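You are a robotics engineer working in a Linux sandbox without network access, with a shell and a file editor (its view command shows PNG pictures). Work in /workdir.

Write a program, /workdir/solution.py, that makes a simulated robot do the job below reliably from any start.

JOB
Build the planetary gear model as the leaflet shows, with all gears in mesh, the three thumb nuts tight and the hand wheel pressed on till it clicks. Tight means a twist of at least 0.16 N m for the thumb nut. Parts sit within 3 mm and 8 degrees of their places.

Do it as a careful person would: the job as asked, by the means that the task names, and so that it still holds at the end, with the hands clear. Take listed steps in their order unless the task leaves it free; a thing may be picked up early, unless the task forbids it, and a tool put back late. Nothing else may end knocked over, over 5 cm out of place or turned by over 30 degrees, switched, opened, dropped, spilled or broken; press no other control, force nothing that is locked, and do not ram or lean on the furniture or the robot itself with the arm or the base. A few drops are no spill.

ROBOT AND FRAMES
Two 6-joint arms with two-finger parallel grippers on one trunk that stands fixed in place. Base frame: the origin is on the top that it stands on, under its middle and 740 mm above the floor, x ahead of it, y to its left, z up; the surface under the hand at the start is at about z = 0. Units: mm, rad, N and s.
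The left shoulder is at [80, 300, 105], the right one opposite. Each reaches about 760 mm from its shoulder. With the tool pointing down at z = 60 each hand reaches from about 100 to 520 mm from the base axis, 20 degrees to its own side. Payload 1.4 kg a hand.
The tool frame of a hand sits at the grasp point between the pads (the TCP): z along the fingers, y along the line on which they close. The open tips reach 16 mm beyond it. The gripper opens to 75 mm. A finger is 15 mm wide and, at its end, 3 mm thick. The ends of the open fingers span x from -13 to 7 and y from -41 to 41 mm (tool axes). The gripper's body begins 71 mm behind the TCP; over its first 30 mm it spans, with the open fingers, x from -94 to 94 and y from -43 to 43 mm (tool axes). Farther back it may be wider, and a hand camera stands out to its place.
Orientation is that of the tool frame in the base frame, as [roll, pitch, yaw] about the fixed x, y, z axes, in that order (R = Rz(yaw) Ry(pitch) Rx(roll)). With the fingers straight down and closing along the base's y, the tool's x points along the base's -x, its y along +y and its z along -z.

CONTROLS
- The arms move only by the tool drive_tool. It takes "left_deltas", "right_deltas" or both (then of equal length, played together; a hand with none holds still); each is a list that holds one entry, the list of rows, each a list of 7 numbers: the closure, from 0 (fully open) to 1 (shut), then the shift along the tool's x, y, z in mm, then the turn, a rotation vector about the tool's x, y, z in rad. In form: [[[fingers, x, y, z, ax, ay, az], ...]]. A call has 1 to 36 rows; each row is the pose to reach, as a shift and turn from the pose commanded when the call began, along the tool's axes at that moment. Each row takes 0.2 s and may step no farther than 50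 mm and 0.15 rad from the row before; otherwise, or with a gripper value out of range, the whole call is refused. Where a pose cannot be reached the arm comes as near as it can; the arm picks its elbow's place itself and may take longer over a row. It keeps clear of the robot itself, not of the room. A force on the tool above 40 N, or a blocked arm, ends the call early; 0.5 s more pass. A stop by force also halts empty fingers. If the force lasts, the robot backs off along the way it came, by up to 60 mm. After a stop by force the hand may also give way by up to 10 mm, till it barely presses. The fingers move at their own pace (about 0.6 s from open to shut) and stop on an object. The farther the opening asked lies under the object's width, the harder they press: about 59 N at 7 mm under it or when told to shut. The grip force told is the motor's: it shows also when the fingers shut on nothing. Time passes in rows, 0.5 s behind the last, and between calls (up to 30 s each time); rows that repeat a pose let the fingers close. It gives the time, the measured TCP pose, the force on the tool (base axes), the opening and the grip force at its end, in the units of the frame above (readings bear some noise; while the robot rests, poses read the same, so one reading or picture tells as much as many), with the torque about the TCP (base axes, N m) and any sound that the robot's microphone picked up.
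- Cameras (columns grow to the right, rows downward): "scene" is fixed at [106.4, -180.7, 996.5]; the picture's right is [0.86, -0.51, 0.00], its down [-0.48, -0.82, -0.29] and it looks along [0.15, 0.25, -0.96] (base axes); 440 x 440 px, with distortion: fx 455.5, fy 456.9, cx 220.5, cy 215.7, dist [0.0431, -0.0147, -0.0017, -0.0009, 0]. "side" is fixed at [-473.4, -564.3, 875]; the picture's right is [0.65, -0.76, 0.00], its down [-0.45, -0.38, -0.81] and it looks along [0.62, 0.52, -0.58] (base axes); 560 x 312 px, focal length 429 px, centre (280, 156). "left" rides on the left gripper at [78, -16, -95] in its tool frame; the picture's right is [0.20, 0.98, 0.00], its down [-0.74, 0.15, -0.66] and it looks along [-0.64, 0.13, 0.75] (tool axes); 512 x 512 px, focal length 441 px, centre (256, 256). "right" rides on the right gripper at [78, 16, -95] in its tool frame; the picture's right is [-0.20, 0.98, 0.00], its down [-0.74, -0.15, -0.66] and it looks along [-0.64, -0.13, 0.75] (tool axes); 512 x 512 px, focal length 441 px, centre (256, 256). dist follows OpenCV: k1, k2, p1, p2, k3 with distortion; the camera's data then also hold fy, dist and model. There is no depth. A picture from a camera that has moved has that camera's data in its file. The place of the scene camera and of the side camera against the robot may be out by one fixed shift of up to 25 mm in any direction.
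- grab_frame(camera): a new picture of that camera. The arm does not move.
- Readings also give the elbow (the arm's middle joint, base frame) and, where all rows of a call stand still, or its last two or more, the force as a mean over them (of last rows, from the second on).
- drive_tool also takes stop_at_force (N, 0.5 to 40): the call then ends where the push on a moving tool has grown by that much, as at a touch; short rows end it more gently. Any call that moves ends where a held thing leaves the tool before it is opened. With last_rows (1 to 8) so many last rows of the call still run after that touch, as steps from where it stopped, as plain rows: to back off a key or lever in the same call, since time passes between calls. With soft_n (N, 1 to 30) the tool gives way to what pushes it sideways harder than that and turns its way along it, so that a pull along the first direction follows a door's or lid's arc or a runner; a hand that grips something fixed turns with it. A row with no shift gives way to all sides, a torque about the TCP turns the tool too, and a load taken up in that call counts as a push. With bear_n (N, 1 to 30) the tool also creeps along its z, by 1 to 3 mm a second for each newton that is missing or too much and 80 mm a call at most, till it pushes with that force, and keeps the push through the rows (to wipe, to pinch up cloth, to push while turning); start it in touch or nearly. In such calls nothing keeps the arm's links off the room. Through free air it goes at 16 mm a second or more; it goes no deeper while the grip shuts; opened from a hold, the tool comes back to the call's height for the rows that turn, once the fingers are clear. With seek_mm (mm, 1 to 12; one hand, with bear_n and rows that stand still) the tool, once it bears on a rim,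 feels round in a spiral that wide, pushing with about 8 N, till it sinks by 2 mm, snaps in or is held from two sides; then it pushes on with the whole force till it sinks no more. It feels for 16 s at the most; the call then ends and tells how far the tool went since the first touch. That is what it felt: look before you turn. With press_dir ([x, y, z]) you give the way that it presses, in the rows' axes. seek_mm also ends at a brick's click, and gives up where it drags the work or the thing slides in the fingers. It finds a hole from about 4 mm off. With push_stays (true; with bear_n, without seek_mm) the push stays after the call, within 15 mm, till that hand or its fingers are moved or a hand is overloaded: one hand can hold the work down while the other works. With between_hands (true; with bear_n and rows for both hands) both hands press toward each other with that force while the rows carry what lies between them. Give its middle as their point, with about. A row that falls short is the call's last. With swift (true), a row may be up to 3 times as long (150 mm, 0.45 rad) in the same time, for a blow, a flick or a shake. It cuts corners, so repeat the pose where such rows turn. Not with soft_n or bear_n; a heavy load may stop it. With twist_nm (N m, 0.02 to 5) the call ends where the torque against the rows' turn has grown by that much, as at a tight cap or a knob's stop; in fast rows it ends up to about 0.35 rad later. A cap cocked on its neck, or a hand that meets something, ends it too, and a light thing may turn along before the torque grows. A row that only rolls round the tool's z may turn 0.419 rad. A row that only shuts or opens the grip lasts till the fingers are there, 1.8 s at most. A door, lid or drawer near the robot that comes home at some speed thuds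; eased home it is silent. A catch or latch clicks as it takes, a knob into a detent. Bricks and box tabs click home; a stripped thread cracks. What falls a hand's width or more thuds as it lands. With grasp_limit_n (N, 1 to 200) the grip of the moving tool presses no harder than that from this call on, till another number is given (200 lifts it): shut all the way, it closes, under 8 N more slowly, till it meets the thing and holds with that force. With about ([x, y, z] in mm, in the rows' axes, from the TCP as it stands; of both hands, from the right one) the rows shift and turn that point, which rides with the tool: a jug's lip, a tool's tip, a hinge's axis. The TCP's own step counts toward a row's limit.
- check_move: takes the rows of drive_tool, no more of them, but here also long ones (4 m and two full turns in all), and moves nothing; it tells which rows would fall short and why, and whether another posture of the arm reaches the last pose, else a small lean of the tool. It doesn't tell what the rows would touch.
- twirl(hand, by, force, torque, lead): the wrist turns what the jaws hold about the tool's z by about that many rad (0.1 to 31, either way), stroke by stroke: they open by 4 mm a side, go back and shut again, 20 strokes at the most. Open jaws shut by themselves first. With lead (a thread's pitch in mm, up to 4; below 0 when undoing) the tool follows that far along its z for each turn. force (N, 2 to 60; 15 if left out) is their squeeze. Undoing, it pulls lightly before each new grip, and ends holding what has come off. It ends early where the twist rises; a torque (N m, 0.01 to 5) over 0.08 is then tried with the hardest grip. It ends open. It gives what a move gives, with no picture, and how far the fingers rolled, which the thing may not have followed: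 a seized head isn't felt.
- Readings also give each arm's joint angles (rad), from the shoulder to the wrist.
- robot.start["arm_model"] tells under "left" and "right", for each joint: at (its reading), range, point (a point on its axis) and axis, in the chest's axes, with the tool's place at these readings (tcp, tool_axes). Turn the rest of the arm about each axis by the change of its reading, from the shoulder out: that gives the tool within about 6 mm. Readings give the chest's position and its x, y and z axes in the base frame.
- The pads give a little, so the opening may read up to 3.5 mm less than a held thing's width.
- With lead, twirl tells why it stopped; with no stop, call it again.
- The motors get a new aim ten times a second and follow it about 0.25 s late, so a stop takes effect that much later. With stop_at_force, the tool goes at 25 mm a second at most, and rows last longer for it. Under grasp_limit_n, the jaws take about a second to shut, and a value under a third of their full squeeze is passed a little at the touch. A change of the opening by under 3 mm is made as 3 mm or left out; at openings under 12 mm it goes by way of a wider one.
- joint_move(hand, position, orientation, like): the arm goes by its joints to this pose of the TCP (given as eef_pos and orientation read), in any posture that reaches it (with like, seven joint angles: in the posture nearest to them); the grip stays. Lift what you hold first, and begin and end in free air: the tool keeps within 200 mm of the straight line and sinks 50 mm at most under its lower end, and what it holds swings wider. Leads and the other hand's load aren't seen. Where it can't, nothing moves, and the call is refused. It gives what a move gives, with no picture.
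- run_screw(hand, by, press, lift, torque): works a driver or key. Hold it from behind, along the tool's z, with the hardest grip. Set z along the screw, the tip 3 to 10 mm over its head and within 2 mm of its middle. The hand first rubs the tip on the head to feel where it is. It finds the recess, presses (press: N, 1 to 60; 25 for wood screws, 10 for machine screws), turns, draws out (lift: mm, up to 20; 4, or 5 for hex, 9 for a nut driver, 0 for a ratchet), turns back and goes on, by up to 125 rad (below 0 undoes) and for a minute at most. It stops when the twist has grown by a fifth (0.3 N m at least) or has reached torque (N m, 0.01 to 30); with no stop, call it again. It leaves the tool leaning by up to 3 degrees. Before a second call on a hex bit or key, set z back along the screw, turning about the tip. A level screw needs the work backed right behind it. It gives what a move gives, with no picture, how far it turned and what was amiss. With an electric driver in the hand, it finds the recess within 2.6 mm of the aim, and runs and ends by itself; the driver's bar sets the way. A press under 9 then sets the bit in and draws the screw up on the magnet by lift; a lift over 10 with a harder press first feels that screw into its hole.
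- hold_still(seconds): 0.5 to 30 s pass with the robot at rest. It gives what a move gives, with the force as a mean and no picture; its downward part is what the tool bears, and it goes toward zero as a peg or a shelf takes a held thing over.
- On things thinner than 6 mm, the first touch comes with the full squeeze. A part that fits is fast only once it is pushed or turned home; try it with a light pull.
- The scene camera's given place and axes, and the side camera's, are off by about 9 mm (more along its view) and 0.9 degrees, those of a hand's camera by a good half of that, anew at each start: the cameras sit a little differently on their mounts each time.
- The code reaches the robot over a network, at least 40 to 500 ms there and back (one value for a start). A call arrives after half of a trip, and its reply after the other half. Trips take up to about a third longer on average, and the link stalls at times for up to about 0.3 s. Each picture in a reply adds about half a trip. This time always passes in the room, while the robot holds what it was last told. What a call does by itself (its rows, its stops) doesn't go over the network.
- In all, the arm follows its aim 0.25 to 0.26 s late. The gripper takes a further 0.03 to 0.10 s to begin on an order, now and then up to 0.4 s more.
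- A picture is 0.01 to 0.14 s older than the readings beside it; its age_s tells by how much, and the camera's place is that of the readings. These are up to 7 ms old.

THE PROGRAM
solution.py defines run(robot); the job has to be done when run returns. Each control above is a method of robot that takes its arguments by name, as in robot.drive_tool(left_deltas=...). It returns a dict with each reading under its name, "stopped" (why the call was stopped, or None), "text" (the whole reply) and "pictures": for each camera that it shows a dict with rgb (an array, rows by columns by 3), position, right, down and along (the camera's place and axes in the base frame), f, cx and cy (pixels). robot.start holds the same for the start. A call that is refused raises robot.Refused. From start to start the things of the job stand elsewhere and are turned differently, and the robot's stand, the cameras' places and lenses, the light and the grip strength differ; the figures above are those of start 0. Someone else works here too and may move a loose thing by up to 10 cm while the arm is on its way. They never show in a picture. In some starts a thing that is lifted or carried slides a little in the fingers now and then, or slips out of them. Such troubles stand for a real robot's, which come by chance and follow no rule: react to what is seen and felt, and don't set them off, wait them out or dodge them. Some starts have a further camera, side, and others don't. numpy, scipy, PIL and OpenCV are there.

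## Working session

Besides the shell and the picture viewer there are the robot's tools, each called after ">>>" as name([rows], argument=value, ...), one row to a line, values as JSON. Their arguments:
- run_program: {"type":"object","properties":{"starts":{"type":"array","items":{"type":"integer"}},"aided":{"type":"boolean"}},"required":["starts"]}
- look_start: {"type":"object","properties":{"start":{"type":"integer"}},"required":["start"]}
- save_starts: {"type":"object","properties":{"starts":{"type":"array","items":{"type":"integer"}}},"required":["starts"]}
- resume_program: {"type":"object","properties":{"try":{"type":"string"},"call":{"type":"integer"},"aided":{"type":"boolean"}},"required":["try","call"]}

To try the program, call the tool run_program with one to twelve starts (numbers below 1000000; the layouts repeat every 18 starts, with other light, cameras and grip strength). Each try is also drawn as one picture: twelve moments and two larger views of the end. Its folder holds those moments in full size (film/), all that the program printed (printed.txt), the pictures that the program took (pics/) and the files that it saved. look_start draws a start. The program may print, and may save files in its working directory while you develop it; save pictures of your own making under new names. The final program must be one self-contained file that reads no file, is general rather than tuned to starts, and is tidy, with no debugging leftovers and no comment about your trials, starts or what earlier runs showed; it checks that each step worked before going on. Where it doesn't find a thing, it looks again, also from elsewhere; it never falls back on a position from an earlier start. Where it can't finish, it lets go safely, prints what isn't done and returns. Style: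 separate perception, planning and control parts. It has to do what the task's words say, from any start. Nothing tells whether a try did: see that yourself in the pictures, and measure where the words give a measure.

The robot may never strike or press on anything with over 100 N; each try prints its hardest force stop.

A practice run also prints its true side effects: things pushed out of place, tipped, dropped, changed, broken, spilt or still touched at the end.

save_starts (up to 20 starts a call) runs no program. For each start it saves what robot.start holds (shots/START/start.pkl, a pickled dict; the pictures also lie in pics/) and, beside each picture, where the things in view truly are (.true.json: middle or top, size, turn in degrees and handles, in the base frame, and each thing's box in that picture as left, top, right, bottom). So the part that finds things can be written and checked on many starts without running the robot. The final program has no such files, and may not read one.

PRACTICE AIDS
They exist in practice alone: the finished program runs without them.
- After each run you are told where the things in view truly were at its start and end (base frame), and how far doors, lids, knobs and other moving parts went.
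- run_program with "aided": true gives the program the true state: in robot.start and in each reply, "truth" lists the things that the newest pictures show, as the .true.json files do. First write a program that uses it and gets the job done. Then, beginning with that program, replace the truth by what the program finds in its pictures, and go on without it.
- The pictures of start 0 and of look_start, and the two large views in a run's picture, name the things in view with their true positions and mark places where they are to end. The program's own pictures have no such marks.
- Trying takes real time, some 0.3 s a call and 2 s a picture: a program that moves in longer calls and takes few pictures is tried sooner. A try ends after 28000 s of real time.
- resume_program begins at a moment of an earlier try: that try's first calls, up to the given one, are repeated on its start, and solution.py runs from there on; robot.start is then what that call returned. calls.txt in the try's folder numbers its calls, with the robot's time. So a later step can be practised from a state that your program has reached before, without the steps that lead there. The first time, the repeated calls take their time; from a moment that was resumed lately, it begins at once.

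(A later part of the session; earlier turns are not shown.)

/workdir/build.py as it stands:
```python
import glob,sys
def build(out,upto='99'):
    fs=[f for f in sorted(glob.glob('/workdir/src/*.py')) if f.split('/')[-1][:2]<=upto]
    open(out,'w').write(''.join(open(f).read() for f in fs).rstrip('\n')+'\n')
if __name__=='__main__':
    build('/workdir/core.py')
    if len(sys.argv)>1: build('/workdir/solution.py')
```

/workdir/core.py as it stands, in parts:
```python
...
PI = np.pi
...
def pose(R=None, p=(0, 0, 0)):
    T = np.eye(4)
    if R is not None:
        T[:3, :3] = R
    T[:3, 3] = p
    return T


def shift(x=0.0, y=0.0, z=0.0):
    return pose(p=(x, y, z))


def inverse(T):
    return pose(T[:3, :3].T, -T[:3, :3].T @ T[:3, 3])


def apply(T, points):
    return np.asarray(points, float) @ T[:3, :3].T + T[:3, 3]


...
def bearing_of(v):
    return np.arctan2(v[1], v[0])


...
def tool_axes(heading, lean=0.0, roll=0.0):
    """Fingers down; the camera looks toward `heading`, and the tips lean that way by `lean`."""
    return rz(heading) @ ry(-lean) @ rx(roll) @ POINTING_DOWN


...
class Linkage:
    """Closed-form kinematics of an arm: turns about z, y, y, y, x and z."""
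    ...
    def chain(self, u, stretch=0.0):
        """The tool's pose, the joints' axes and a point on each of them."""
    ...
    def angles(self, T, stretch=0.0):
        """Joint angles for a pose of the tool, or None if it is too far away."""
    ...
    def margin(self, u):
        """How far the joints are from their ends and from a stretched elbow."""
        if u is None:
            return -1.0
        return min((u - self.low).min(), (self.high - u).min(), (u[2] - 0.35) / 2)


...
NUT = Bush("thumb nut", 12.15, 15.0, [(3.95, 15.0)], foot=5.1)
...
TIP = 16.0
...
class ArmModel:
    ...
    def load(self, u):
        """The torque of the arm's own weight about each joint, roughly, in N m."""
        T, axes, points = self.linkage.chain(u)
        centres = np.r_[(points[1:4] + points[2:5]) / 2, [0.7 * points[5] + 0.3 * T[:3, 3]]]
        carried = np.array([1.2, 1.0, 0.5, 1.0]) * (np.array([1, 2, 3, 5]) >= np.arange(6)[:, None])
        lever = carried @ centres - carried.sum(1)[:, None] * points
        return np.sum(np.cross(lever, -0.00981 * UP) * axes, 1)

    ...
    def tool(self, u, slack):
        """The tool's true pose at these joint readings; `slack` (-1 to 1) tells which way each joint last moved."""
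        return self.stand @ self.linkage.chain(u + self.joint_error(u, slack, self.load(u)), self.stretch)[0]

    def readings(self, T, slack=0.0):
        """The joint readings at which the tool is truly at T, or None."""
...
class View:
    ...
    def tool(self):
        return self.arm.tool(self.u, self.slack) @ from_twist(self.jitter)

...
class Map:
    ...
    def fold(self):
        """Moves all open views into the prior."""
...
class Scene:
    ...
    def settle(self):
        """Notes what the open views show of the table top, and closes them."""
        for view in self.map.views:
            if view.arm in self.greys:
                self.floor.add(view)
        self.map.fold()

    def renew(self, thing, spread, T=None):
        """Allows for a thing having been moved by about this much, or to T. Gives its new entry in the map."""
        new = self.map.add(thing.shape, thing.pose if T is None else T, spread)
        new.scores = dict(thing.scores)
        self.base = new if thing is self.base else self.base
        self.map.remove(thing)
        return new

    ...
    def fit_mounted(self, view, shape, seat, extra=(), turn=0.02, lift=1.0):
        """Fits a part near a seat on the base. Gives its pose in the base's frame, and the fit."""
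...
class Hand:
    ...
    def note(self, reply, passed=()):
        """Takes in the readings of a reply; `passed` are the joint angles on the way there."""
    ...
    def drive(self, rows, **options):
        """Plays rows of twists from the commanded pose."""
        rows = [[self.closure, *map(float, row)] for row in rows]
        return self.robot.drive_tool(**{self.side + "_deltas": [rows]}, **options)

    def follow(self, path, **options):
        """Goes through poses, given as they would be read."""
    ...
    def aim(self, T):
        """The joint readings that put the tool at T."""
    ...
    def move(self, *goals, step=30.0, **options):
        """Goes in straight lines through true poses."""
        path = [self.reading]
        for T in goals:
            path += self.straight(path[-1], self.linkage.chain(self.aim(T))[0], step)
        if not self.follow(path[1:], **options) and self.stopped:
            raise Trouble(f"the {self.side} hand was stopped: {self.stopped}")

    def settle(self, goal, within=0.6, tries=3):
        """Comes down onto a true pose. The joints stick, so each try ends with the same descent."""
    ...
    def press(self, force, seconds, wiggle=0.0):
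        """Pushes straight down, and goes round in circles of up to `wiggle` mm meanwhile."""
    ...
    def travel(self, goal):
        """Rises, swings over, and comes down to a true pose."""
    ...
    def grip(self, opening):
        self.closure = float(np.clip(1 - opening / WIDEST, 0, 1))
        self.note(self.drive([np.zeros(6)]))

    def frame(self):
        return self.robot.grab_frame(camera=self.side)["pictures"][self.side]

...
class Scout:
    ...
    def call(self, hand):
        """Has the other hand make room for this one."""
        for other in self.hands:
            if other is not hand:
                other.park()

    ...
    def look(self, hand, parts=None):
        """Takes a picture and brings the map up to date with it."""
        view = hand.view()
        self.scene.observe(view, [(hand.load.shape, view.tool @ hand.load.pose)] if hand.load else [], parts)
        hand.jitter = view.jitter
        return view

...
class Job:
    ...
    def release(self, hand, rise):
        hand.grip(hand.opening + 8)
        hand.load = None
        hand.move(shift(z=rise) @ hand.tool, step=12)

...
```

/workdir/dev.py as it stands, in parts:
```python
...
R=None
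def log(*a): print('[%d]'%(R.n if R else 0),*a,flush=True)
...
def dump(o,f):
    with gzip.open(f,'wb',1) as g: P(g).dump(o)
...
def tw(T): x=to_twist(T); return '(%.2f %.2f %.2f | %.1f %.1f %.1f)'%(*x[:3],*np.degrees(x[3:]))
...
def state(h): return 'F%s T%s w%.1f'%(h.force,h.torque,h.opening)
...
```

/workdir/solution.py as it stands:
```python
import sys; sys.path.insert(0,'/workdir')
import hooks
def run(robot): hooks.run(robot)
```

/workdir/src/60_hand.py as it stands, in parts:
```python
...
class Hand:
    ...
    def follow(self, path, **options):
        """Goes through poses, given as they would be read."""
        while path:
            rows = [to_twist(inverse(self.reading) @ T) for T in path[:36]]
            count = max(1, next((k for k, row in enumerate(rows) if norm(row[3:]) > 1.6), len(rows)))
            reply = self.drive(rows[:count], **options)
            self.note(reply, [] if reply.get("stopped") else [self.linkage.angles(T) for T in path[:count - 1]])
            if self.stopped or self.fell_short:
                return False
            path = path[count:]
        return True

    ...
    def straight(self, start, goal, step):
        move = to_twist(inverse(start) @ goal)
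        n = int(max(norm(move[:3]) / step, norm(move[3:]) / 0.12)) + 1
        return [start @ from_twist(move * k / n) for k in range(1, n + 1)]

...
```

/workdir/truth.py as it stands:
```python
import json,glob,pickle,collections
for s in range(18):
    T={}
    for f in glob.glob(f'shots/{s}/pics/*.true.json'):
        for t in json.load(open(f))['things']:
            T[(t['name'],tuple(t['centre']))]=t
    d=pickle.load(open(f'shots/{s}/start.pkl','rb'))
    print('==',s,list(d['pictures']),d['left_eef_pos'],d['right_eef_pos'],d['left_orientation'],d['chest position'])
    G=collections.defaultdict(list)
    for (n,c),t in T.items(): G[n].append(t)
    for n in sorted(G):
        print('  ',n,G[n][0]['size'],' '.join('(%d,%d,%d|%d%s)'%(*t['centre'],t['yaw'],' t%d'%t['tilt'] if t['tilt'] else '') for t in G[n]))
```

```bash
cd /workdir && cat > an2.py <<'E'
import pickle
from core import *
np.set_printoptions(precision=2,suppress=True,linewidth=200)
st=pickle.load(open('shots/13/start.pkl','rb'))
L=Linkage(st['arm_model']['left'],np.array(st['chest position'])); print(L.hand,L.lengths,L.foot,L.collar)
for d in (200,250,300,350,400,420,440,460,480):
    row=[]
    for h in np.arange(-2.0,2.01,.4):
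        u=L.angles(pose(tool_axes(h),(60+d,300,92)))
        row.append('  -- ' if u is None else '%5.2f'%L.margin(u))
    print(d,' '.join(row))
E
python3 an2.py; python3 truth.py | grep slate; python3 - <<'E'
import json,glob
print(json.load(open(sorted(glob.glob('/workdir/shots/5/pics/*scene*.true.json'))[0])) .__repr__()[:900])
E
```

```text
[ 43.99   0.02 166.31] [264.06 252.22  73.93] [ 60.  300.  104.9] 20.000249998437518
200  0.28  0.32  0.33  0.34  0.34  0.35  0.34  0.34  0.33  0.32  0.28
250  0.23  0.35  0.35  0.35  0.35  0.35  0.35  0.35  0.35  0.35  0.23
300  0.20  0.34  0.33  0.32  0.31  0.31  0.31  0.32  0.33  0.34  0.20
350  0.18  0.30  0.28  0.26  0.24  0.23  0.24  0.26  0.28  0.30  0.18
400  0.16  0.22  0.18  0.14  0.10  0.09  0.10  0.14  0.18  0.22  0.16
420  0.16  0.17  0.12  0.06  0.02 -0.00  0.02  0.06  0.12  0.17  0.16
440  0.15  0.10  0.03 -0.05 -0.15   --  -0.15 -0.05  0.03  0.10  0.15
460  0.10  0.02 -0.11   --    --    --    --    --  -0.11  0.02  0.09
480  0.00 -0.15   --    --    --    --    --    --    --  -0.15  0.00
   slate gear base [150.0, 150.0, 76.0] (330,148,38|-83)
   slate gear base [150.0, 150.0, 76.0] (321,35,38|-86)
   slate gear base [150.0, 150.0, 76.0] (333,55,38|-89)
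   slate gear base [150.0, 150.0, 76.0] (315,44,38|-80)
   slate gear base [150.0, 150.0, 76.0] (314,42,38|-85)
   slate gear base [150.0, 150.0, 76.0] (324,37,38|-90)
   slate gear base [150.0, 150.0, 76.0] (320,42,38|-91)
   slate gear base [150.0, 150.0, 76.0] (261,139,38|-89)
   slate gear base [150.0, 150.0, 76.0] (333,-54,38|-81)
   slate gear base [150.0, 150.0, 76.0] (330,145,38|-89)
   slate gear base [150.0, 150.0, 76.0] (313,142,38|-83)
   slate gear base [150.0, 150.0, 76.0] (314,50,38|-92)
   slate gear base [150.0, 150.0, 76.0] (286,198,38|-97)
   slate gear base [150.0, 150.0, 76.0] (317,53,38|-91)
   slate gear base [150.0, 150.0, 76.0] (312,-53,38|-91)
   slate gear base [150.0, 150.0, 76.0] (267,207,38|-91)
   slate gear base [150.0, 150.0, 76.0] (320,-55,38|-90)
   slate gear base [150.0, 150.0, 76.0] (320,-53,38|-96)
{'time_s': 0.0, 'things': [{'name': 'slate gear base', 'centre': [324.0, 37.0, 38.0], 'size': [150.0, 150.0, 76.0], 'yaw': -90.0, 'tilt': 0, 'foot_top_z': [0.0, 76.0], 'box': [169, 156, 252, 235]}, {'name': 'gear spacer', 'centre': [280.0, -105.0, 10.0], 'size': [18.0, 18.0, 8.0], 'yaw': -90.0, 'tilt': 0, 'foot_top_z': [6.0, 14.0], 'box': [262, 225, 270, 234]}, {'name': 'gear spacer', 'centre': [280.0, -165.0, 10.0], 'size': [18.0, 18.0, 8.0], 'yaw': -90.0, 'tilt': 0, 'foot_top_z': [6.0, 14.0], 'box': [288, 233, 297, 242]}, {'name': 'gear spacer', 'centre': [280.0, -225.0, 10.0], 'size': [18.0, 18.0, 8.0], 'yaw': -90.0, 'tilt': 0, 'foot_top_z': [6.0, 14.0], 'box': [315, 241, 324, 250]}, {'name': 'gear spacer', 'centre': [280.0, -285.0, 10.0], 'size': [18.0, 18.0, 8.0], 'yaw': -90.0, 'tilt': 0, 'foot_top_z': [6.0, 14.0], 'box': [342, 249, 351, 258]}, {'name': 'planet bearing', 'centre': [
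```

```bash
cd /workdir && cat > exp.py <<'E'
from dev import *
import hooks,dev
def nut_truth():
    return [(t['centre'],t['yaw']) for t in (dev.R.truth['things'] if isinstance(dev.R.truth,dict) else dev.R.truth or []) if t['name']=='thumb nut' and t['centre'][2]>50 or t['name'].startswith('slate')]
def at(job,seat,z,heading):
    return pose(tool_axes(heading),apply(job.scene.base.pose,(*seat[:2,3],z+5.5+TIP)))@shift(0.5)
def sweep(job,hand,seat):
    out=bearing_of(apply(job.scene.base.pose,seat[:3,3])-hand.linkage.foot)
    hs=out+np.arange(1.89,-1.9,-0.14)
    ok=[hand.linkage.margin(hand.arm.readings(at(job,seat,47,h)))>0.06 for h in hs]
    runs=[[h for h,_ in g] for k,g in itertools.groupby(zip(hs,ok),key=lambda p:p[1]) if k]
    return max(runs,key=len,default=[])
def turn(job,hand,poses,**o):
    hand.follow([hand.linkage.chain(hand.aim(T))[0] for T in poses],**o)
    log('  turn','u5 %.2f'%hand.u[5],state(hand),hand.reply[hand.side+'_gripper_force'],'t',dev.R.t,'tcp',(inverse(job.scene.base.pose)@hand.tool)[:3,3],'STOP' if hand.stopped else '')
def run(job):
    hand,seat,scene=job.hand,job.seat,job.scene
    hand.press(4,3)
    job.release(hand,25)
    sw={h:sweep(job,h,seat) for h in job.hands}; print({h.side:len(v) for h,v in sw.items()})
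    hand=max(sw,key=lambda h:len(sw[h])); hs=sw[hand]
    job.scout.call(hand); hand.closure=1-33/75
    z=46.5
    hand.travel(at(job,seat,z+25,hs[0]))
    for k in range(20):
        scene.map.fold(); scene.renew(scene.base,(2,2,1,.01,.01,.03))
        v=job.scout.look(hand,[])
        T,f=scene.fit_mounted(v,NUT,shift(z=z-39)@seat,lift=1.5)
        if f.score>.3: z=T[2,3]
        log('nut z %.2f'%T[2,3],'base',tw(scene.base.pose),nut_truth())
        hand.settle(at(job,seat,z,hs[0]),1.0,tries=1)
        hand.closure=1.0; hand.note(hand.drive([np.zeros(6)],grasp_limit_n=15))
        turn(job,hand,[at(job,seat,z-(hs[0]-h)*1.25/2/PI,h) for h in hs[1:]],twist_nm=0.1)
        stop=hand.stopped
        now=bearing_of(-hand.tool[:3,0]); now=hs[0]-(hs[0]-now+.3)%(2*PI)+.3
        z-=(hs[0]-now)*1.25/2/PI
        if stop: hand.frame(); log(nut_truth())
        hand.grip(33)
        turn(job,hand,[at(job,seat,z,h) for h in hs[::-1] if h>now])
        if stop and z<40.5: break
    job.hand,job.hs=hand,hs
    scene.map.fold(); dump(job,'state_%d.gz'%dev.R.n)
E

```

```text
(no output)
```

>>> resume_program(try="026_start5", call=583, aided=true)

```text
start 5: the program ran to its end; ended at 750 s after 3 calls; force stops 0; side effects: none; picture: runs/029_start5/film.png
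truly, at the start (base frame, mm): slate gear base middle [324.0, 37.0, 38.0], turned -90.0 degrees; gear spacer middle [280.0, -105.0, 10.0], turned -90.0 degrees; gear spacer middle [280.0, -165.0, 10.0], turned -90.0 degrees; gear spacer middle [280.0, -225.0, 10.0], turned -90.0 degrees; gear spacer middle [280.0, -285.0, 10.0], turned -90.0 degrees; planet bearing middle [338.0, -105.0, 18.0], turned -90.0 degrees; planet gear middle [292.0, 393.0, 12.0], turned -90.0 degrees; pillar sleeve middle [396.0, -105.0, 15.0], turned -90.0 degrees; planet bearing middle [338.0, -165.0, 18.0], turned -90.0 degrees; planet gear middle [292.0, 321.0, 12.0], turned -90.0 degrees; pillar sleeve middle [396.0, -165.0, 15.0], turned -90.0 degrees; planet bearing middle [338.0, -225.0, 18.0], turned -90.0 degrees; planet gear middle [292.0, 249.0, 12.0], turned -90.0 degrees; pillar sleeve middle [396.0, -225.0, 15.0], turned -90.0 degrees; sun gear middle [151.0, 302.0, 23.0], turned 6.0 degrees; ring gear middle [420.0, 343.0, 16.0], turned -90.0 degrees
truly, at the end (base frame, mm): slate gear base middle [324.0, 37.0, 38.0], turned -90.0 degrees; planet gear middle [306.0, 6.0, 39.0], turned 14.0 degrees; pillar sleeve middle [306.0, 6.0, 49.0], turned -45.0 degrees; planet gear middle [305.0, 68.0, 39.0], turned -168.0 degrees; planet gear middle [360.0, 38.0, 39.0], turned -107.0 degrees; pillar sleeve middle [360.0, 38.0, 49.0], turned -45.0 degrees; sun gear middle [323.0, 38.0, 56.0], turned 34.0 degrees; ring gear middle [324.0, 37.0, 35.0], turned -150.0 degrees; gear bridge middle [333.0, 38.0, 61.0], turned -89.0 degrees; thumb nut middle [456.0, -105.0, 13.0], turned -90.0 degrees; thumb nut middle [490.0, -341.0, 8.0], turned -159.0 degrees; thumb nut middle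 [360.0, 38.0, 79.0], turned 105.0 degrees; hand wheel middle [420.0, -287.0, 25.0], turned -90.0 degrees; gear board middle [370.0, 285.0, 13.0], turned -90.0 degrees; gear model leaflet middle [625.0, 77.0, 133.0], turned -93.0 degrees; fittings board middle [370.0, -195.0, 10.0], turned -90.0 degrees
[583] resumed /workdir/runs/026_start5/state_583.gz
Traceback (most recent call last):
  File "/workdir/hooks.py", line 35, in run
    with open('log.txt','w') as f, contextlib.redirect_stdout(f): exp.run(JOB)
                                                                  ~~~~~~~^^^^^
  File "/workdir/exp.py", line 24, in run
    hand.travel(at(job,seat,z+25,hs[0]))
    ~~~~~~~~~~~^^^^^^^^^^^^^^^^^^^^^^^^^
  File "/workdir/core.py", line 1607, in travel
    path += self.swing(self.linkage.angles(path[-1]), self.aim(self.aloft(goal) if low else goal))
                                                      ~~~~~~~~^^^^^^^^^^^^^^^^^^^^^^^^^^^^^^^^^^^
  File "/workdir/core.py", line 1517, in aim
    raise Trouble(f"the {self.side} hand cannot reach a pose")
core.Trouble: the right hand cannot reach a pose
```

```bash
cd /workdir && cat runs/029_start5/log.txt | grep -v "  move" | cut -c1-190; ls runs/029*
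```

```text
[584]   press 4 3.0s {} F[-1.6 -1.5  2.3] T[-0.01  0.   -0.01] w23.2 (36.87 -0.41 45.53 | 0.8 -0.1 -164.9)
[585]   grip 31.2 F[-1.  -1.4  0.2] T[-0.03 -0.03 -0.01] w31.2 0.1
{'left': 4, 'right': 5}
calls.txt
film
film.png
log.txt
pics
printed.txt
solution.py
```

```bash
cd /workdir && python3 - <<'E'
s=open('exp.py').read()
s=s.replace("return pose(tool_axes(heading),apply(job.scene.base.pose,(*seat[:2,3],z+5.5+TIP)))@shift(0.5)","return pose(tool_axes(heading,.25),apply(job.scene.base.pose,(*seat[:2,3],z+9.5)))@shift(0.5,0,4-TIP)")
s=s.replace("now=bearing_of(-hand.tool[:3,0])","now=bearing_of(hand.tool[:3,1])-PI/2")
open('exp.py','w').write(s)
E
cat > an2.py <<'E'
import pickle
from core import *
np.set_printoptions(precision=2,suppress=True,linewidth=200)
st=pickle.load(open('shots/13/start.pkl','rb'))
L=Linkage(st['arm_model']['left'],np.array(st['chest position']))
for lean in (.15,.25):
 for d in (200,300,400,420,440,460):
    row=[]
    for h in np.arange(-2.0,2.01,.4):
        u=L.angles(pose(tool_axes(h,lean),(60+d,300,82))@shift(0,0,-12))
        row.append('  -- ' if u is None else '%5.2f'%L.margin(u))
    print(lean,d,' '.join(row))
E
python3 an2.py
```

```text
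0.15 200  0.14  0.29  0.35  0.40  0.43  0.45  0.43  0.40  0.35  0.29  0.14
0.15 300  0.11  0.32  0.38  0.43  0.46  0.47  0.46  0.43  0.38  0.32  0.11
0.15 400  0.09  0.20  0.25  0.29  0.32  0.33  0.32  0.29  0.25  0.20  0.09
0.15 420  0.09  0.15  0.20  0.24  0.26  0.26  0.26  0.24  0.20  0.15  0.09
0.15 440  0.03  0.08  0.13  0.17  0.17  0.17  0.17  0.17  0.13  0.08  0.03
0.15 460 -0.06 -0.01  0.04  0.06  0.06  0.05  0.05  0.06  0.04 -0.01 -0.06
0.25 200  0.04  0.27  0.37  0.44  0.50  0.52  0.50  0.44  0.37  0.27  0.04
0.25 300  0.04  0.31  0.41  0.50  0.56  0.58  0.56  0.50  0.41  0.31  0.04
0.25 400  0.04  0.18  0.30  0.40  0.41  0.42  0.41  0.40  0.30  0.18  0.04
0.25 420  0.01  0.13  0.25  0.33  0.35  0.35  0.35  0.33  0.25  0.13  0.01
0.25 440 -0.06  0.06  0.19  0.26  0.28  0.28  0.28  0.26  0.19  0.06 -0.06
0.25 460 -0.18 -0.03  0.11  0.17  0.19  0.20  0.19  0.17  0.11 -0.03 -0.18
```

>>> resume_program(try="026_start5", call=583, aided=true)

```text
start 5: the program ran to its end; ended at 750 s after 3 calls; force stops 0; side effects: none; picture: runs/030_start5/film.png
truly, at the start (base frame, mm): slate gear base middle [324.0, 37.0, 38.0], turned -90.0 degrees; gear spacer middle [280.0, -105.0, 10.0], turned -90.0 degrees; gear spacer middle [280.0, -165.0, 10.0], turned -90.0 degrees; gear spacer middle [280.0, -225.0, 10.0], turned -90.0 degrees; gear spacer middle [280.0, -285.0, 10.0], turned -90.0 degrees; planet bearing middle [338.0, -105.0, 18.0], turned -90.0 degrees; planet gear middle [292.0, 393.0, 12.0], turned -90.0 degrees; pillar sleeve middle [396.0, -105.0, 15.0], turned -90.0 degrees; planet bearing middle [338.0, -165.0, 18.0], turned -90.0 degrees; planet gear middle [292.0, 321.0, 12.0], turned -90.0 degrees; pillar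 sleeve middle [396.0, -165.0, 15.0], turned -90.0 degrees; planet bearing middle [338.0, -225.0, 18.0], turned -90.0 degrees; planet gear middle [292.0, 249.0, 12.0], turned -90.0 degrees; pillar sleeve middle [396.0, -225.0, 15.0], turned -90.0 degrees; sun gear middle [151.0, 302.0, 23.0], turned 6.0 degrees; ring gear middle [420.0, 343.0, 16.0], turned -90.0 degrees
truly, at the end (base frame, mm): slate gear base middle [324.0, 37.0, 38.0], turned -90.0 degrees; planet gear middle [306.0, 6.0, 39.0], turned 14.0 degrees; pillar sleeve middle [306.0, 6.0, 49.0], turned -45.0 degrees; planet gear middle [305.0, 68.0, 39.0], turned -168.0 degrees; planet gear middle [360.0, 38.0, 39.0], turned -107.0 degrees; pillar sleeve middle [360.0, 38.0, 49.0], turned -45.0 degrees; sun gear middle [323.0, 38.0, 56.0], turned 34.0 degrees; ring gear middle [324.0, 37.0, 35.0], turned -150.0 degrees; gear bridge middle [333.0, 38.0, 61.0], turned -89.0 degrees; thumb nut middle [456.0, -105.0, 13.0], turned -90.0 degrees; thumb nut middle [490.0, -341.0, 8.0], turned -159.0 degrees; thumb nut middle [360.0, 38.0, 79.0], turned 105.0 degrees; hand wheel middle [420.0, -287.0, 25.0], turned -90.0 degrees; gear board middle [370.0, 285.0, 13.0], turned -90.0 degrees; gear model leaflet middle [625.0, 77.0, 133.0], turned -93.0 degrees; fittings board middle [370.0, -195.0, 10.0], turned -90.0 degrees
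[583] resumed /workdir/runs/026_start5/state_583.gz
Traceback (most recent call last):
  File "/workdir/hooks.py", line 35, in run
    with open('log.txt','w') as f, contextlib.redirect_stdout(f): exp.run(JOB)
                                                                  ~~~~~~~^^^^^
  File "/workdir/exp.py", line 24, in run
    hand.travel(at(job,seat,z+25,hs[0]))
    ~~~~~~~~~~~^^^^^^^^^^^^^^^^^^^^^^^^^
  File "/workdir/core.py", line 1607, in travel
    path += self.swing(self.linkage.angles(path[-1]), self.aim(self.aloft(goal) if low else goal))
                                                      ~~~~~~~~^^^^^^^^^^^^^^^^^^^^^^^^^^^^^^^^^^^
  File "/workdir/core.py", line 1517, in aim
    raise Trouble(f"the {self.side} hand cannot reach a pose")
core.Trouble: the right hand cannot reach a pose
```

```bash
cd /workdir && cat runs/030_start5/log.txt | grep -v "  move" | cut -c1-190; ls runs/030*
```

```text
[584]   press 4 3.0s {} F[-1.6 -1.5  2.3] T[-0.01  0.   -0.01] w23.2 (36.87 -0.41 45.53 | 0.8 -0.1 -164.9)
[585]   grip 31.2 F[-1.  -1.4  0.2] T[-0.03 -0.03 -0.01] w31.2 0.1
{'left': 22, 'right': 24}
calls.txt
film
film.png
log.txt
pics
printed.txt
solution.py
```

```bash
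cd /workdir && python3 - <<'E'
s=open('exp.py').read()
s=s.replace("tool_axes(heading,.25)","tool_axes(heading,.17)").replace(">0.06 for",">0.08 for")
s=s.replace("    hand.travel(at(job,seat,z+25,hs[0]))\n","    m=len(hs)//2\n    hand.travel(at(job,seat,z+20,hs[m])); job.scout.look(hand,[]); hand.move(at(job,seat,z,hs[m]),step=8); turn(job,hand,[at(job,seat,z,h) for h in hs[m::-1]])\n")
open('exp.py','w').write(s)
E
```

```text
(no output)
```

>>> resume_program(try="026_start5", call=583, aided=true)

```text
start 5: the program ran to its end; ended at 759 s after 9 calls; force stops 0; side effects: none; picture: runs/031_start5/film.png
truly, at the start (base frame, mm): slate gear base middle [324.0, 37.0, 38.0], turned -90.0 degrees; gear spacer middle [280.0, -105.0, 10.0], turned -90.0 degrees; gear spacer middle [280.0, -165.0, 10.0], turned -90.0 degrees; gear spacer middle [280.0, -225.0, 10.0], turned -90.0 degrees; gear spacer middle [280.0, -285.0, 10.0], turned -90.0 degrees; planet bearing middle [338.0, -105.0, 18.0], turned -90.0 degrees; planet gear middle [292.0, 393.0, 12.0], turned -90.0 degrees; pillar sleeve middle [396.0, -105.0, 15.0], turned -90.0 degrees; planet bearing middle [338.0, -165.0, 18.0], turned -90.0 degrees; planet gear middle [292.0, 321.0, 12.0], turned -90.0 degrees; pillar sleeve middle [396.0, -165.0, 15.0], turned -90.0 degrees; planet bearing middle [338.0, -225.0, 18.0], turned -90.0 degrees; planet gear middle [292.0, 249.0, 12.0], turned -90.0 degrees; pillar sleeve middle [396.0, -225.0, 15.0], turned -90.0 degrees; sun gear middle [151.0, 302.0, 23.0], turned 6.0 degrees; ring gear middle [420.0, 343.0, 16.0], turned -90.0 degrees
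truly, at the end (base frame, mm): slate gear base middle [324.0, 37.0, 38.0], turned -90.0 degrees; planet gear middle [306.0, 6.0, 39.0], turned 14.0 degrees; pillar sleeve middle [306.0, 6.0, 49.0], turned -45.0 degrees; planet gear middle [305.0, 68.0, 39.0], turned -168.0 degrees; planet gear middle [360.0, 38.0, 39.0], turned -107.0 degrees; pillar sleeve middle [360.0, 38.0, 49.0], turned -45.0 degrees; sun gear middle [323.0, 38.0, 56.0], turned 34.0 degrees; ring gear middle [324.0, 37.0, 35.0], turned -150.0 degrees; gear bridge middle [333.0, 38.0, 61.0], turned -89.0 degrees; thumb nut middle [456.0, -105.0, 13.0], turned -90.0 degrees; thumb nut middle [490.0, -341.0, 8.0], turned -159.0 degrees; thumb nut middle [360.0, 38.0, 79.0], turned 105.0 degrees; hand wheel middle [420.0, -287.0, 25.0], turned -90.0 degrees; gear board middle [370.0, 285.0, 13.0], turned -90.0 degrees; fittings board middle [370.0, -195.0, 10.0], turned -90.0 degrees; gear model leaflet middle [625.0, 77.0, 133.0], turned -93.0 degrees
[583] resumed /workdir/runs/026_start5/state_583.gz
Traceback (most recent call last):
  File "/workdir/hooks.py", line 35, in run
    with open('log.txt','w') as f, contextlib.redirect_stdout(f): exp.run(JOB)
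                                                                  ~~~~~~~^^^^^
  File "/workdir/exp.py", line 25, in run
    hand.travel(at(job,seat,z+20,hs[m])); job.scout.look(hand,[]); hand.move(at(job,seat,z,hs[m]),step=8); turn(job,hand,[at(job,seat,z,h) for h in hs[m::-1]])
                                                                                                           ~~~~^^^^^^^^^^^^^^^^^^^^^^^^^^^^^^^^^^^^^^^^^^^^^^^^
  File "/workdir/exp.py", line 14, in turn
    hand.follow([hand.linkage.chain(hand.aim(T))[0] for T in poses],**o)
    ~~~~~~~~~~~^^^^^^^^^^^^^^^^^^^^^^^^^^^^^^^^^^^^^^^^^^^^^^^^^^^^^^^^^
  File "/workdir/core.py", line 1503, in follow
    reply = self.drive(rows[:count], **options)
  File "/workdir/core.py", line 1496, in drive
    return self.robot.drive_tool(**{self.side + "_deltas": [rows]}, **options)
           ~~~~~~~~~~~~~~~~~~~~~^^^^^^^^^^^^^^^^^^^^^^^^^^^^^^^^^^^^^^^^^^^^^^
  File "/workdir/dev.py", line 13, in g
    s.n+=1; r=f(**k); s.t=r.get('time',s.t); s.truth=r.get('truth') or s.truth
              ~^^^^^
Refused: row 1 steps farther than a row can; nothing moved
```

```bash
cd /workdir && cat runs/031_start5/log.txt | grep -v "  move\|grip" | cut -c1-190; ls runs/031*
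```

```text
[584]   press 4 3.0s {} F[-1.2 -1.1  2. ] T[ 0.   -0.01 -0.02] w23.2 (36.83 -0.40 45.64 | 0.6 0.0 -164.9)
{'left': 22, 'right': 24}
[589] look right jit (0.41 -0.08 -0.25 | -0.1 -0.1 -0.1) base:0.48
calls.txt
film
film.png
log.txt
ov
pics
printed.txt
solution.py
```

```bash
cd /workdir && python3 - <<'E'
p='src/60_hand.py'; s=open(p).read()
s=s.replace("""        while path:
            rows = [to_twist""","""        while path:
            path = self.straight(self.reading, path[0], 45) + path[1:]
            rows = [to_twist""")
open(p,'w').write(s)
E
python3 build.py
```

```text
(no output)
```

>>> resume_program(try="026_start5", call=583, aided=true)

```text
start 5: the program ran to its end; ended at 978 s after 122 calls; force stops 0; side effects: none; picture: runs/032_start5/film.png
truly, at the start (base frame, mm): slate gear base middle [324.0, 37.0, 38.0], turned -90.0 degrees; gear spacer middle [280.0, -105.0, 10.0], turned -90.0 degrees; gear spacer middle [280.0, -165.0, 10.0], turned -90.0 degrees; gear spacer middle [280.0, -225.0, 10.0], turned -90.0 degrees; gear spacer middle [280.0, -285.0, 10.0], turned -90.0 degrees; planet bearing middle [338.0, -105.0, 18.0], turned -90.0 degrees; planet gear middle [292.0, 393.0, 12.0], turned -90.0 degrees; pillar sleeve middle [396.0, -105.0, 15.0], turned -90.0 degrees; planet bearing middle [338.0, -165.0, 18.0], turned -90.0 degrees; planet gear middle [292.0, 321.0, 12.0], turned -90.0 degrees; pillar sleeve middle [396.0, -165.0, 15.0], turned -90.0 degrees; planet bearing middle [338.0, -225.0, 18.0], turned -90.0 degrees; planet gear middle [292.0, 249.0, 12.0], turned -90.0 degrees; pillar sleeve middle [396.0, -225.0, 15.0], turned -90.0 degrees; sun gear middle [151.0, 302.0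, 23.0], turned 6.0 degrees; ring gear middle [420.0, 343.0, 16.0], turned -90.0 degrees
truly, at the end (base frame, mm): slate gear base middle [324.0, 37.0, 38.0], turned -90.0 degrees; planet gear middle [306.0, 6.0, 39.0], turned 14.0 degrees; pillar sleeve middle [306.0, 6.0, 49.0], turned -45.0 degrees; planet gear middle [305.0, 68.0, 39.0], turned -168.0 degrees; planet gear middle [360.0, 38.0, 39.0], turned -107.0 degrees; pillar sleeve middle [360.0, 38.0, 49.0], turned -45.0 degrees; sun gear middle [323.0, 38.0, 56.0], turned 34.0 degrees; ring gear middle [324.0, 37.0, 35.0], turned -150.0 degrees; gear bridge middle [333.0, 38.0, 61.0], turned -89.0 degrees; thumb nut middle [456.0, -105.0, 13.0], turned -90.0 degrees; thumb nut middle [490.0, -341.0, 8.0], turned -159.0 degrees; thumb nut middle [360.0, 38.0, 72.0], turned 126.0 degrees; hand wheel middle [420.0, -287.0, 25.0], turned -90.0 degrees; gear board middle [370.0, 285.0, 13.0], turned -90.0 degrees; fittings board middle [370.0, -195.0, 10.0], turned -90.0 degrees; gear model leaflet middle [625.0, 77.0, 133.0], turned -93.0 degrees
[583] resumed /workdir/runs/026_start5/state_583.gz
```

```bash
cd /workdir && cat runs/032_start5/log.txt | grep -v "  move\|grip" | cut -c1-190; ls runs/032*
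```

```text
[584]   press 4 3.0s {} F[-1.2 -1.1  2. ] T[ 0.   -0.01 -0.02] w23.2 (36.83 -0.40 45.64 | 0.6 0.0 -164.9)
{'left': 22, 'right': 24}
[589] look right jit (0.39 -0.02 -0.25 | -0.1 -0.1 -0.1) base:0.48
[592]   turn u5 1.52 F[ 2.2  2.4 -0.1] T[0.01 0.08 0.03] w34.2 0.0 t 760.4 tcp [37.17 -2.49 68.41] 
[593] look right jit (0.08 -0.01 0.34 | 0.1 0.0 -0.0) base:0.50
[593]  mounted thumb nut 0.61 seen 1.00 (-0.32 0.89 0.25 | -0.9 0.9 -0.0) yaw -165.0
[593] nut z 46.75 base (331.88 30.51 25.17 | -0.0 0.0 -0.2) [([324.0, 37.0, 38.0], -90.0), ([360.0, 38.0, 79.0], 105.0)]
[598]   turn u5 -1.64 F[1.9 2.5 7.4] T[-0.08  0.04  0.05] w23.4 16.0 t 771.9 tcp [33.53  1.75 67.39] 
[602]   turn u5 1.52 F[2.  2.7 0.7] T[-0.04  0.01 -0.01] w33.4 0.1 t 780.0 tcp [36.47 -2.68 67.  ] 
[603] look right jit (0.02 0.01 0.05 | 0.0 -0.0 -0.0) base:0.48
[603]  mounted thumb nut 0.61 seen 0.96 (-0.42 0.85 0.01 | -0.8 0.9 0.0) yaw -165.0
[603] nut z 46.13 base (331.81 30.91 25.04 | -0.0 -0.0 -0.3) [([324.0, 37.0, 38.0], -90.0), ([360.0, 38.0, 78.0], -77.0)]
[608]   turn u5 -1.64 F[-0.3 -2.5  2.3] T[ 0.05  0.04 -0.03] w23.6 12.9 t 790.4 tcp [34.01  1.26 66.96] 
[612]   turn u5 1.52 F[1.6 0.7 0.5] T[ 0.    0.   -0.01] w32.7 0.1 t 798.6 tcp [37.89 -1.64 67.31] 
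[613] look right jit (-0.05 -0.01 -0.19 | 0.1 -0.0 -0.0) base:0.50
[613]  mounted thumb nut 0.65 seen 1.00 (-0.48 1.07 0.16 | -0.6 0.6 -0.0) yaw -165.0
[613] nut z 45.65 base (331.84 30.30 24.91 | -0.1 0.1 -0.2) [([324.0, 37.0, 38.0], -90.0), ([360.0, 38.0, 78.0], 100.0)]
[617]   turn u5 -1.64 F[2.7 1.8 0.1] T[-0.09  0.06  0.06] w23.8 13.8 t 808.7 tcp [34.65  0.89 65.84] 
[621]   turn u5 1.52 F[ 0.6  0.1 -0.2] T[ 0.01 -0.01  0.01] w32.7 0.1 t 816.6 tcp [38.48 -1.46 66.16] 
[622] look right jit (0.05 0.00 0.25 | 0.0 0.0 -0.0) base:0.47
[622]  mounted thumb nut 0.66 seen 1.00 (-0.47 1.03 -0.02 | -0.6 0.8 -0.0) yaw -165.0
[622] nut z 44.99 base (331.87 30.44 25.11 | -0.0 0.0 -0.2) [([324.0, 37.0, 38.0], -90.0), ([360.0, 38.0, 77.0], -82.0)]
[626]   turn u5 -1.64 F[-1.2 -2.5 -0.3] T[ 0.02 -0.01  0.01] w23.8 9.6 t 826.6 tcp [33.88  1.02 65.59] 
[630]   turn u5 1.52 F[1.8 2.6 1. ] T[0.01 0.01 0.  ] w32.7 0.0 t 834.7 tcp [37.79 -1.54 66.33] 
[631] look right jit (0.06 0.01 0.41 | 0.0 0.0 -0.0) base:0.48
[631]  mounted thumb nut 0.64 seen 1.00 (-0.44 1.09 0.11 | -0.6 0.9 -0.0) yaw -165.0
[631] nut z 44.46 base (332.46 30.38 25.20 | -0.0 -0.0 -0.3) [([324.0, 37.0, 38.0], -90.0), ([360.0, 38.0, 77.0], 100.0)]
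[635]   turn u5 -1.64 F[-1.3 -1.2  0.3] T[ 0.06 -0.09  0.06] w23.8 9.5 t 844.0 tcp [34.42  0.73 65.47] 
[639]   turn u5 1.53 F[-1.2 -1.5  0.1] T[-0.01 -0.04 -0.02] w32.7 0.0 t 852.1 tcp [37.58 -0.98 65.27] 
[640] look right jit (0.05 -0.00 0.15 | 0.0 0.0 -0.0) base:0.49
[640]  mounted thumb nut 0.65 seen 1.00 (-0.45 1.15 0.01 | -0.6 0.6 -0.0) yaw -165.0
[640] nut z 43.84 base (331.81 30.79 25.09 | -0.0 0.0 -0.2) [([324.0, 37.0, 38.0], -90.0), ([360.0, 38.0, 76.0], -79.0)]
[644]   turn u5 -1.65 F[2.  1.5 4.9] T[-0.08 -0.02  0.03] w23.6 14.1 t 861.0 tcp [34.19  1.22 65.36] 
[648]   turn u5 1.52 F[ 1.  -0.2 -0.1] T[0.02 0.   0.  ] w32.7 0.2 t 869.1 tcp [37.75 -1.24 63.13] 
[649] look right jit (0.03 -0.01 0.20 | 0.0 -0.0 -0.0) base:0.48
[649]  mounted thumb nut 0.59 seen 1.00 (-0.49 0.69 -0.26 | -0.7 0.6 -0.0) yaw -165.0
[649] nut z 42.93 base (331.72 30.40 25.10 | -0.0 -0.0 -0.3) [([324.0, 37.0, 38.0], -90.0), ([360.0, 38.0, 75.0], 99.0)]
[654]   turn u5 -1.65 F[1.5 2.5 6.3] T[-0.09  0.03  0.04] w23.6 14.0 t 879.8 tcp [34.14  1.46 63.99] 
[658]   turn u5 1.52 F[1.7 1.9 1.3] T[-0.03  0.   -0.03] w32.7 0.0 t 887.9 tcp [36.58 -2.17 62.71] 
[659] look right jit (0.00 0.02 0.05 | 0.0 -0.0 -0.0) base:0.48
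[659]  mounted thumb nut 0.59 seen 0.94 (-0.39 0.88 0.09 | -0.7 0.8 -0.0) yaw -165.0
[659] nut z 42.38 base (332.19 30.67 25.03 | -0.0 0.0 -0.3) [([324.0, 37.0, 38.0], -90.0), ([360.0, 38.0, 75.0], -81.0)]
[664]   turn u5 -1.64 F[ 1.2  1.2 -0.2] T[ 0.01 -0.03  0.03] w23.6 14.5 t 899.0 tcp [34.47  1.06 63.3 ] 
[668]   turn u5 1.52 F[-2.6 -1.5 -1.7] T[ 0.01 -0.04  0.  ] w32.7 0.0 t 907.1 tcp [38.39 -0.51 64.37] 
[669] look right jit (-0.01 -0.02 -0.09 | 0.1 0.0 -0.0) base:0.48
[669]  mounted thumb nut 0.61 seen 1.00 (-0.48 0.93 0.05 | -0.7 0.6 -0.0) yaw -165.0
[669] nut z 41.80 base (331.82 30.31 24.96 | -0.0 0.1 -0.2) [([324.0, 37.0, 38.0], -90.0), ([360.0, 38.0, 74.0], 98.0)]
[674]   turn u5 -1.64 F[1.2 0.1 2.5] T[-0.03  0.05  0.05] w23.8 10.0 t 917.8 tcp [33.88  1.36 61.97] 
[678]   turn u5 1.52 F[ 0.1 -0.5 -1.2] T[0.01 0.01 0.  ] w32.7 0.0 t 925.7 tcp [37.57 -1.92 60.57] 
[679] look right jit (0.04 0.01 0.24 | 0.0 0.0 -0.0) base:0.48
[679]  mounted thumb nut 0.60 seen 1.00 (-0.51 0.82 0.00 | -0.7 0.7 0.0) yaw -165.0
[679] nut z 41.16 base (331.97 30.51 25.12 | 0.0 -0.0 -0.3) [([324.0, 37.0, 38.0], -90.0), ([360.0, 38.0, 73.0], -80.0)]
[684]   turn u5 -1.64 F[-1.5 -2.3 -0.4] T[ 0.1  -0.09  0.03] w23.8 13.5 t 936.8 tcp [33.78  1.27 61.8 ] 
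[688]   turn u5 1.52 F[1.  1.1 1.1] T[ 0.01 -0.01 -0.02] w32.7 0.0 t 944.7 tcp [36.96 -1.4  60.22] 
[689] look right jit (0.02 0.00 0.09 | 0.0 0.0 -0.0) base:0.47
[689]  mounted thumb nut 0.61 seen 1.00 (-0.47 0.73 -0.05 | -0.7 0.7 0.0) yaw -165.0
[689] nut z 40.47 base (331.96 30.55 25.05 | 0.0 0.0 -0.4) [([324.0, 37.0, 38.0], -90.0), ([360.0, 38.0, 73.0], 98.0)]
[693]   turn u5 -1.64 F[ 0.  -1.2 -0.3] T[ 0.01 -0.02  0.05] w23.8 8.8 t 954.2 tcp [34.04  1.32 61.51] 
[697]   turn u5 1.52 F[1.4 1.9 0. ] T[ 0.   -0.04  0.03] w32.7 0.0 t 962.3 tcp [38.14 -1.53 61.15] 
[698] look right jit (0.03 -0.01 0.20 | 0.0 0.0 -0.0) base:0.48
[698]  mounted thumb nut 0.59 seen 1.00 (-0.48 0.83 0.09 | -0.7 0.7 -0.0) yaw -165.0
[698] nut z 39.93 base (331.81 30.29 25.10 | -0.0 -0.0 -0.3) [([324.0, 37.0, 38.0], -90.0), ([360.0, 38.0, 72.0], -78.0)]
[701] !! drive_tool stopped in row 12 (right hand): the torque grew by the amount asked; the commanded pose is now the measured one []
[701]   turn u5 -1.24 F[ 1.6 -0.4 -0.1] T[-0.05  0.   -0.1 ] w23.6 13.6 t 970.9 tcp [33.77  0.7  59.91] STOP
[702] [([324.0, 37.0, 38.0], -90.0), ([360.0, 38.0, 72.0], 126.0)]
[705]   turn u5 1.52 F[1.5 0.5 1.1] T[-0.05 -0.02 -0.02] w32.5 0.0 t 977.5 tcp [38.3  -1.06 61.15] 
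calls.txt
film
film.png
log.txt
ov
pics
printed.txt
solution.py
state_705.gz
```

```bash
cd /workdir && python3 - <<'E'
s=open('exp.py').read()
s=s[:s.index("def run(job)")]+'''def run(job):
    hand,seat,scene,hs=job.hand,job.seat,job.scene,job.hs
    z=39.2; h=hs[5]
    turn(job,hand,[at(job,seat,z,h) for h in hs[:6]])
    hand.settle(at(job,seat,z,h),.6)
    hand.closure=1.0; hand.note(hand.drive([np.zeros(6)],grasp_limit_n=200))
    def rep():
        r=hand.note(hand.robot.hold_still(seconds=.5)); hand.frame(); log('heading %.1f'%np.degrees(bearing_of(hand.tool[:3,1])),state(hand),nut_truth())
    rep()
    for tq in (.1,.2,.3,.4,.6,.8,1.2):
        h=bearing_of(hand.tool[:3,1])-PI/2
        turn(job,hand,[at(job,seat,z,h-.02*k) for k in range(1,30)],twist_nm=tq); print('twist',tq)
        rep()
        hand.grip(33); rep()
        h=hs[5]
        hand.move(at(job,seat,z,h)); hand.settle(at(job,seat,z,h),.6)
        hand.closure=1.0; hand.note(hand.drive([np.zeros(6)])); rep()
'''
open('exp.py','w').write(s)
E
echo /workdir/runs/032_start5/state_705.gz > resume.txt
```

```text
(no output)
```

>>> resume_program(try="032_start5", call=705, aided=true)

```text
start 5: the program ran to its end; ended at 1093 s after 91 calls; force stops 0; side effects: gear nut2 is still touched; picture: runs/033_start5/film.png
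truly, at the start (base frame, mm): slate gear base middle [324.0, 37.0, 38.0], turned -90.0 degrees; gear spacer middle [280.0, -105.0, 10.0], turned -90.0 degrees; gear spacer middle [280.0, -165.0, 10.0], turned -90.0 degrees; gear spacer middle [280.0, -225.0, 10.0], turned -90.0 degrees; gear spacer middle [280.0, -285.0, 10.0], turned -90.0 degrees; planet bearing middle [338.0, -105.0, 18.0], turned -90.0 degrees; planet gear middle [292.0, 393.0, 12.0], turned -90.0 degrees; pillar sleeve middle [396.0, -105.0, 15.0], turned -90.0 degrees; planet bearing middle [338.0, -165.0, 18.0], turned -90.0 degrees; planet gear middle [292.0, 321.0, 12.0], turned -90.0 degrees; pillar sleeve middle [396.0, -165.0, 15.0], turned -90.0 degrees; planet bearing middle [338.0, -225.0, 18.0], turned -90.0 degrees; planet gear middle [292.0, 249.0, 12.0], turned -90.0 degrees; pillar sleeve middle [396.0, -225.0, 15.0], turned -90.0 degrees; sun gear middle [151.0, 302.0, 23.0], turned 6.0 degrees; ring gear middle [420.0, 343.0, 16.0], turned -90.0 degrees
truly, at the end (base frame, mm): slate gear base middle [324.0, 37.0, 38.0], turned -90.0 degrees; planet bearing middle [306.0, 6.0, 36.0], turned -46.0 degrees; planet gear middle [306.0, 6.0, 39.0], turned 14.0 degrees; pillar sleeve middle [306.0, 6.0, 49.0], turned -45.0 degrees; planet gear middle [305.0, 68.0, 39.0], turned -168.0 degrees; planet gear middle [360.0, 38.0, 39.0], turned -107.0 degrees; pillar sleeve middle [360.0, 38.0, 49.0], turned -45.0 degrees; sun gear middle [323.0, 38.0, 56.0], turned 34.0 degrees; ring gear middle [324.0, 37.0, 35.0], turned -150.0 degrees; gear bridge middle [333.0, 38.0, 61.0], turned -90.0 degrees; thumb nut middle [456.0, -105.0, 13.0], turned -90.0 degrees; thumb nut middle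 [490.0, -341.0, 8.0], turned -159.0 degrees; thumb nut middle [360.0, 38.0, 72.0], turned 105.0 degrees; hand wheel middle [420.0, -287.0, 25.0], turned -90.0 degrees; gear board middle [370.0, 285.0, 13.0], turned -90.0 degrees; fittings board middle [370.0, -195.0, 10.0], turned -90.0 degrees
[705] resumed /workdir/runs/032_start5/state_705.gz
```

```bash
cd /workdir; cat runs/033_start5/log.txt | grep -v "  move\|grip" | cut -c1-190
```

```text
[706]   turn u5 0.84 F[1.8 1.1 0.2] T[-0.01  0.03  0.05] w32.5 0.1 t 979.4 tcp [34.87 -2.32 60.36] 
[710] heading -171.3 F[1.7 2.  0. ] T[-0.03  0.09  0.03] w23.0 [([324.0, 37.0, 38.0], -90.0), ([360.0, 38.0, 72.0], 126.0)]
[711] !! drive_tool stopped in row 3 (right hand): the torque grew by the amount asked; the commanded pose is now the measured one []
[711]   turn u5 0.80 F[-2.  -1.7 -0.2] T[ 0.01  0.07 -0.09] w23.0 59.0 t 984.3 tcp [37.37 -2.92 59.74] STOP
twist 0.1
[713] heading -172.5 F[-0.8 -2.   0.2] T[ 0.    0.01 -0.09] w23.0 [([324.0, 37.0, 38.0], -90.0), ([360.0, 38.0, 72.0], 125.0)]
[716] heading -172.5 F[-0.4 -0.3  0. ] T[0.02 0.   0.  ] w33.1 [([324.0, 37.0, 38.0], -90.0), ([360.0, 38.0, 72.0], 125.0)]
[722] heading -170.8 F[ 0.3 -0.8  0.1] T[-0.05 -0.01 -0.01] w23.0 [([324.0, 37.0, 38.0], -90.0), ([360.0, 38.0, 72.0], 124.0)]
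[723] !! drive_tool stopped in row 14 (right hand): the torque grew by the amount asked; the commanded pose is now the measured one []
[723]   turn u5 0.62 F[-0.6  0.5  0.8] T[-0.02  0.04 -0.11] w23.0 59.2 t 999.2 tcp [36.29 -2.41 59.32] STOP
twist 0.2
[725] heading 177.2 F[ 0.3 -0.1  0.6] T[ 0.   0.  -0.1] w23.0 [([324.0, 37.0, 38.0], -90.0), ([360.0, 38.0, 72.0], 113.0)]
[728] heading 177.2 F[-0.7 -0.6  0.6] T[ 0.04  0.   -0.04] w33.1 [([324.0, 37.0, 38.0], -90.0), ([360.0, 38.0, 72.0], 113.0)]
[735] heading -170.8 F[2.1 2.3 0.6] T[-0.04  0.08 -0.05] w23.0 [([324.0, 37.0, 38.0], -90.0), ([360.0, 38.0, 72.0], 113.0)]
[736] !! drive_tool stopped in row 6 (right hand): the torque grew by the amount asked; the commanded pose is now the measured one []
[736]   turn u5 0.77 F[-0.6 -1.3  1. ] T[-0.03 -0.01 -0.08] w23.0 58.8 t 1012.9 tcp [36.62 -2.81 60.23] STOP
twist 0.3
[738] heading -174.0 F[-0.9 -1.8  0.2] T[-0.03 -0.01 -0.03] w23.0 [([324.0, 37.0, 38.0], -90.0), ([360.0, 38.0, 72.0], 110.0)]
[741] heading -174.0 F[-0.8  0.5  1. ] T[-0.01  0.01  0.  ] w32.9 [([324.0, 37.0, 38.0], -90.0), ([360.0, 38.0, 72.0], 110.0)]
[745] heading -171.3 F[2.5 2.2 3.3] T[-0.11  0.14 -0.07] w23.0 [([324.0, 37.0, 38.0], -90.0), ([360.0, 38.0, 72.0], 110.0)]
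[746] !! drive_tool stopped in row 12 (right hand): the torque grew by the amount asked; the commanded pose is now the measured one []
[746]   turn u5 0.66 F[ 0.2 -1.1  0.4] T[ 0.01  0.   -0.08] w23.0 58.5 t 1024.1 tcp [36.91 -2.5  60.66] STOP
twist 0.4
[748] heading 179.9 F[-0.3  0.   0.3] T[ 0.03  0.   -0.01] w23.0 [([324.0, 37.0, 38.0], -90.0), ([360.0, 38.0, 72.0], 105.0)]
[751] heading 179.9 F[-0.6  0.9 -0.5] T[-0.02  0.02  0.  ] w32.9 [([324.0, 37.0, 38.0], -90.0), ([360.0, 38.0, 72.0], 105.0)]
[758] heading -170.9 F[-0.1 -1.2  0.4] T[-0.01  0.   -0.02] w23.2 [([324.0, 37.0, 38.0], -90.0), ([360.0, 38.0, 72.0], 105.0)]
[759]   turn u5 0.32 F[-0.4 -2.1  1. ] T[0.04 0.06 0.48] w23.0 58.6 t 1045.0 tcp [36.85 -1.18 60.11] 
twist 0.6
[761] heading 159.4 F[-0.3 -2.1 -0.3] T[0.06 0.05 0.47] w23.0 [([324.0, 37.0, 38.0], -90.0), ([360.0, 38.0, 72.0], 105.0)]
[764] heading 156.5 F[0.3 0.3 0.9] T[0.02 0.   0.04] w33.1 [([324.0, 37.0, 38.0], -90.0), ([360.0, 38.0, 72.0], 105.0)]
[771] heading -170.8 F[1.5 2.6 1.3] T[-0.07  0.11 -0.03] w23.2 [([324.0, 37.0, 38.0], -90.0), ([360.0, 38.0, 72.0], 105.0)]
[772]   turn u5 0.32 F[1.5 2.3 0.7] T[-0.06  0.1   0.48] w23.0 59.2 t 1063.9 tcp [37.25 -1.22 60.62] 
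twist 0.8
[774] heading 159.5 F[1.3 2.2 0.1] T[-0.02  0.07  0.48] w23.0 [([324.0, 37.0, 38.0], -90.0), ([360.0, 38.0, 72.0], 105.0)]
[777] heading 156.7 F[1.5 0.8 0. ] T[-0.01  0.05  0.  ] w33.1 [([324.0, 37.0, 38.0], -90.0), ([360.0, 38.0, 72.0], 105.0)]
[784] heading -170.8 F[-1.  -0.8  1.2] T[ 0.04 -0.12 -0.03] w23.2 [([324.0, 37.0, 38.0], -90.0), ([360.0, 38.0, 72.0], 105.0)]
[785]   turn u5 0.32 F[ 0.4 -1.1  0.1] T[0.04 0.05 0.43] w23.0 58.2 t 1082.2 tcp [37.19 -1.47 61.  ] 
twist 1.2
[787] heading 159.4 F[ 0.3 -0.7  0.7] T[0.06 0.04 0.45] w23.0 [([324.0, 37.0, 38.0], -90.0), ([360.0, 38.0, 72.0], 105.0)]
[790] heading 156.6 F[0.8 1.7 0.8] T[ 0.04  0.01 -0.03] w33.1 [([324.0, 37.0, 38.0], -90.0), ([360.0, 38.0, 72.0], 105.0)]
[796] heading -170.8 F[0.4 0.  0. ] T[-0.07  0.09 -0.02] w23.4 [([324.0, 37.0, 38.0], -90.0), ([360.0, 38.0, 72.0], 105.0)]
```

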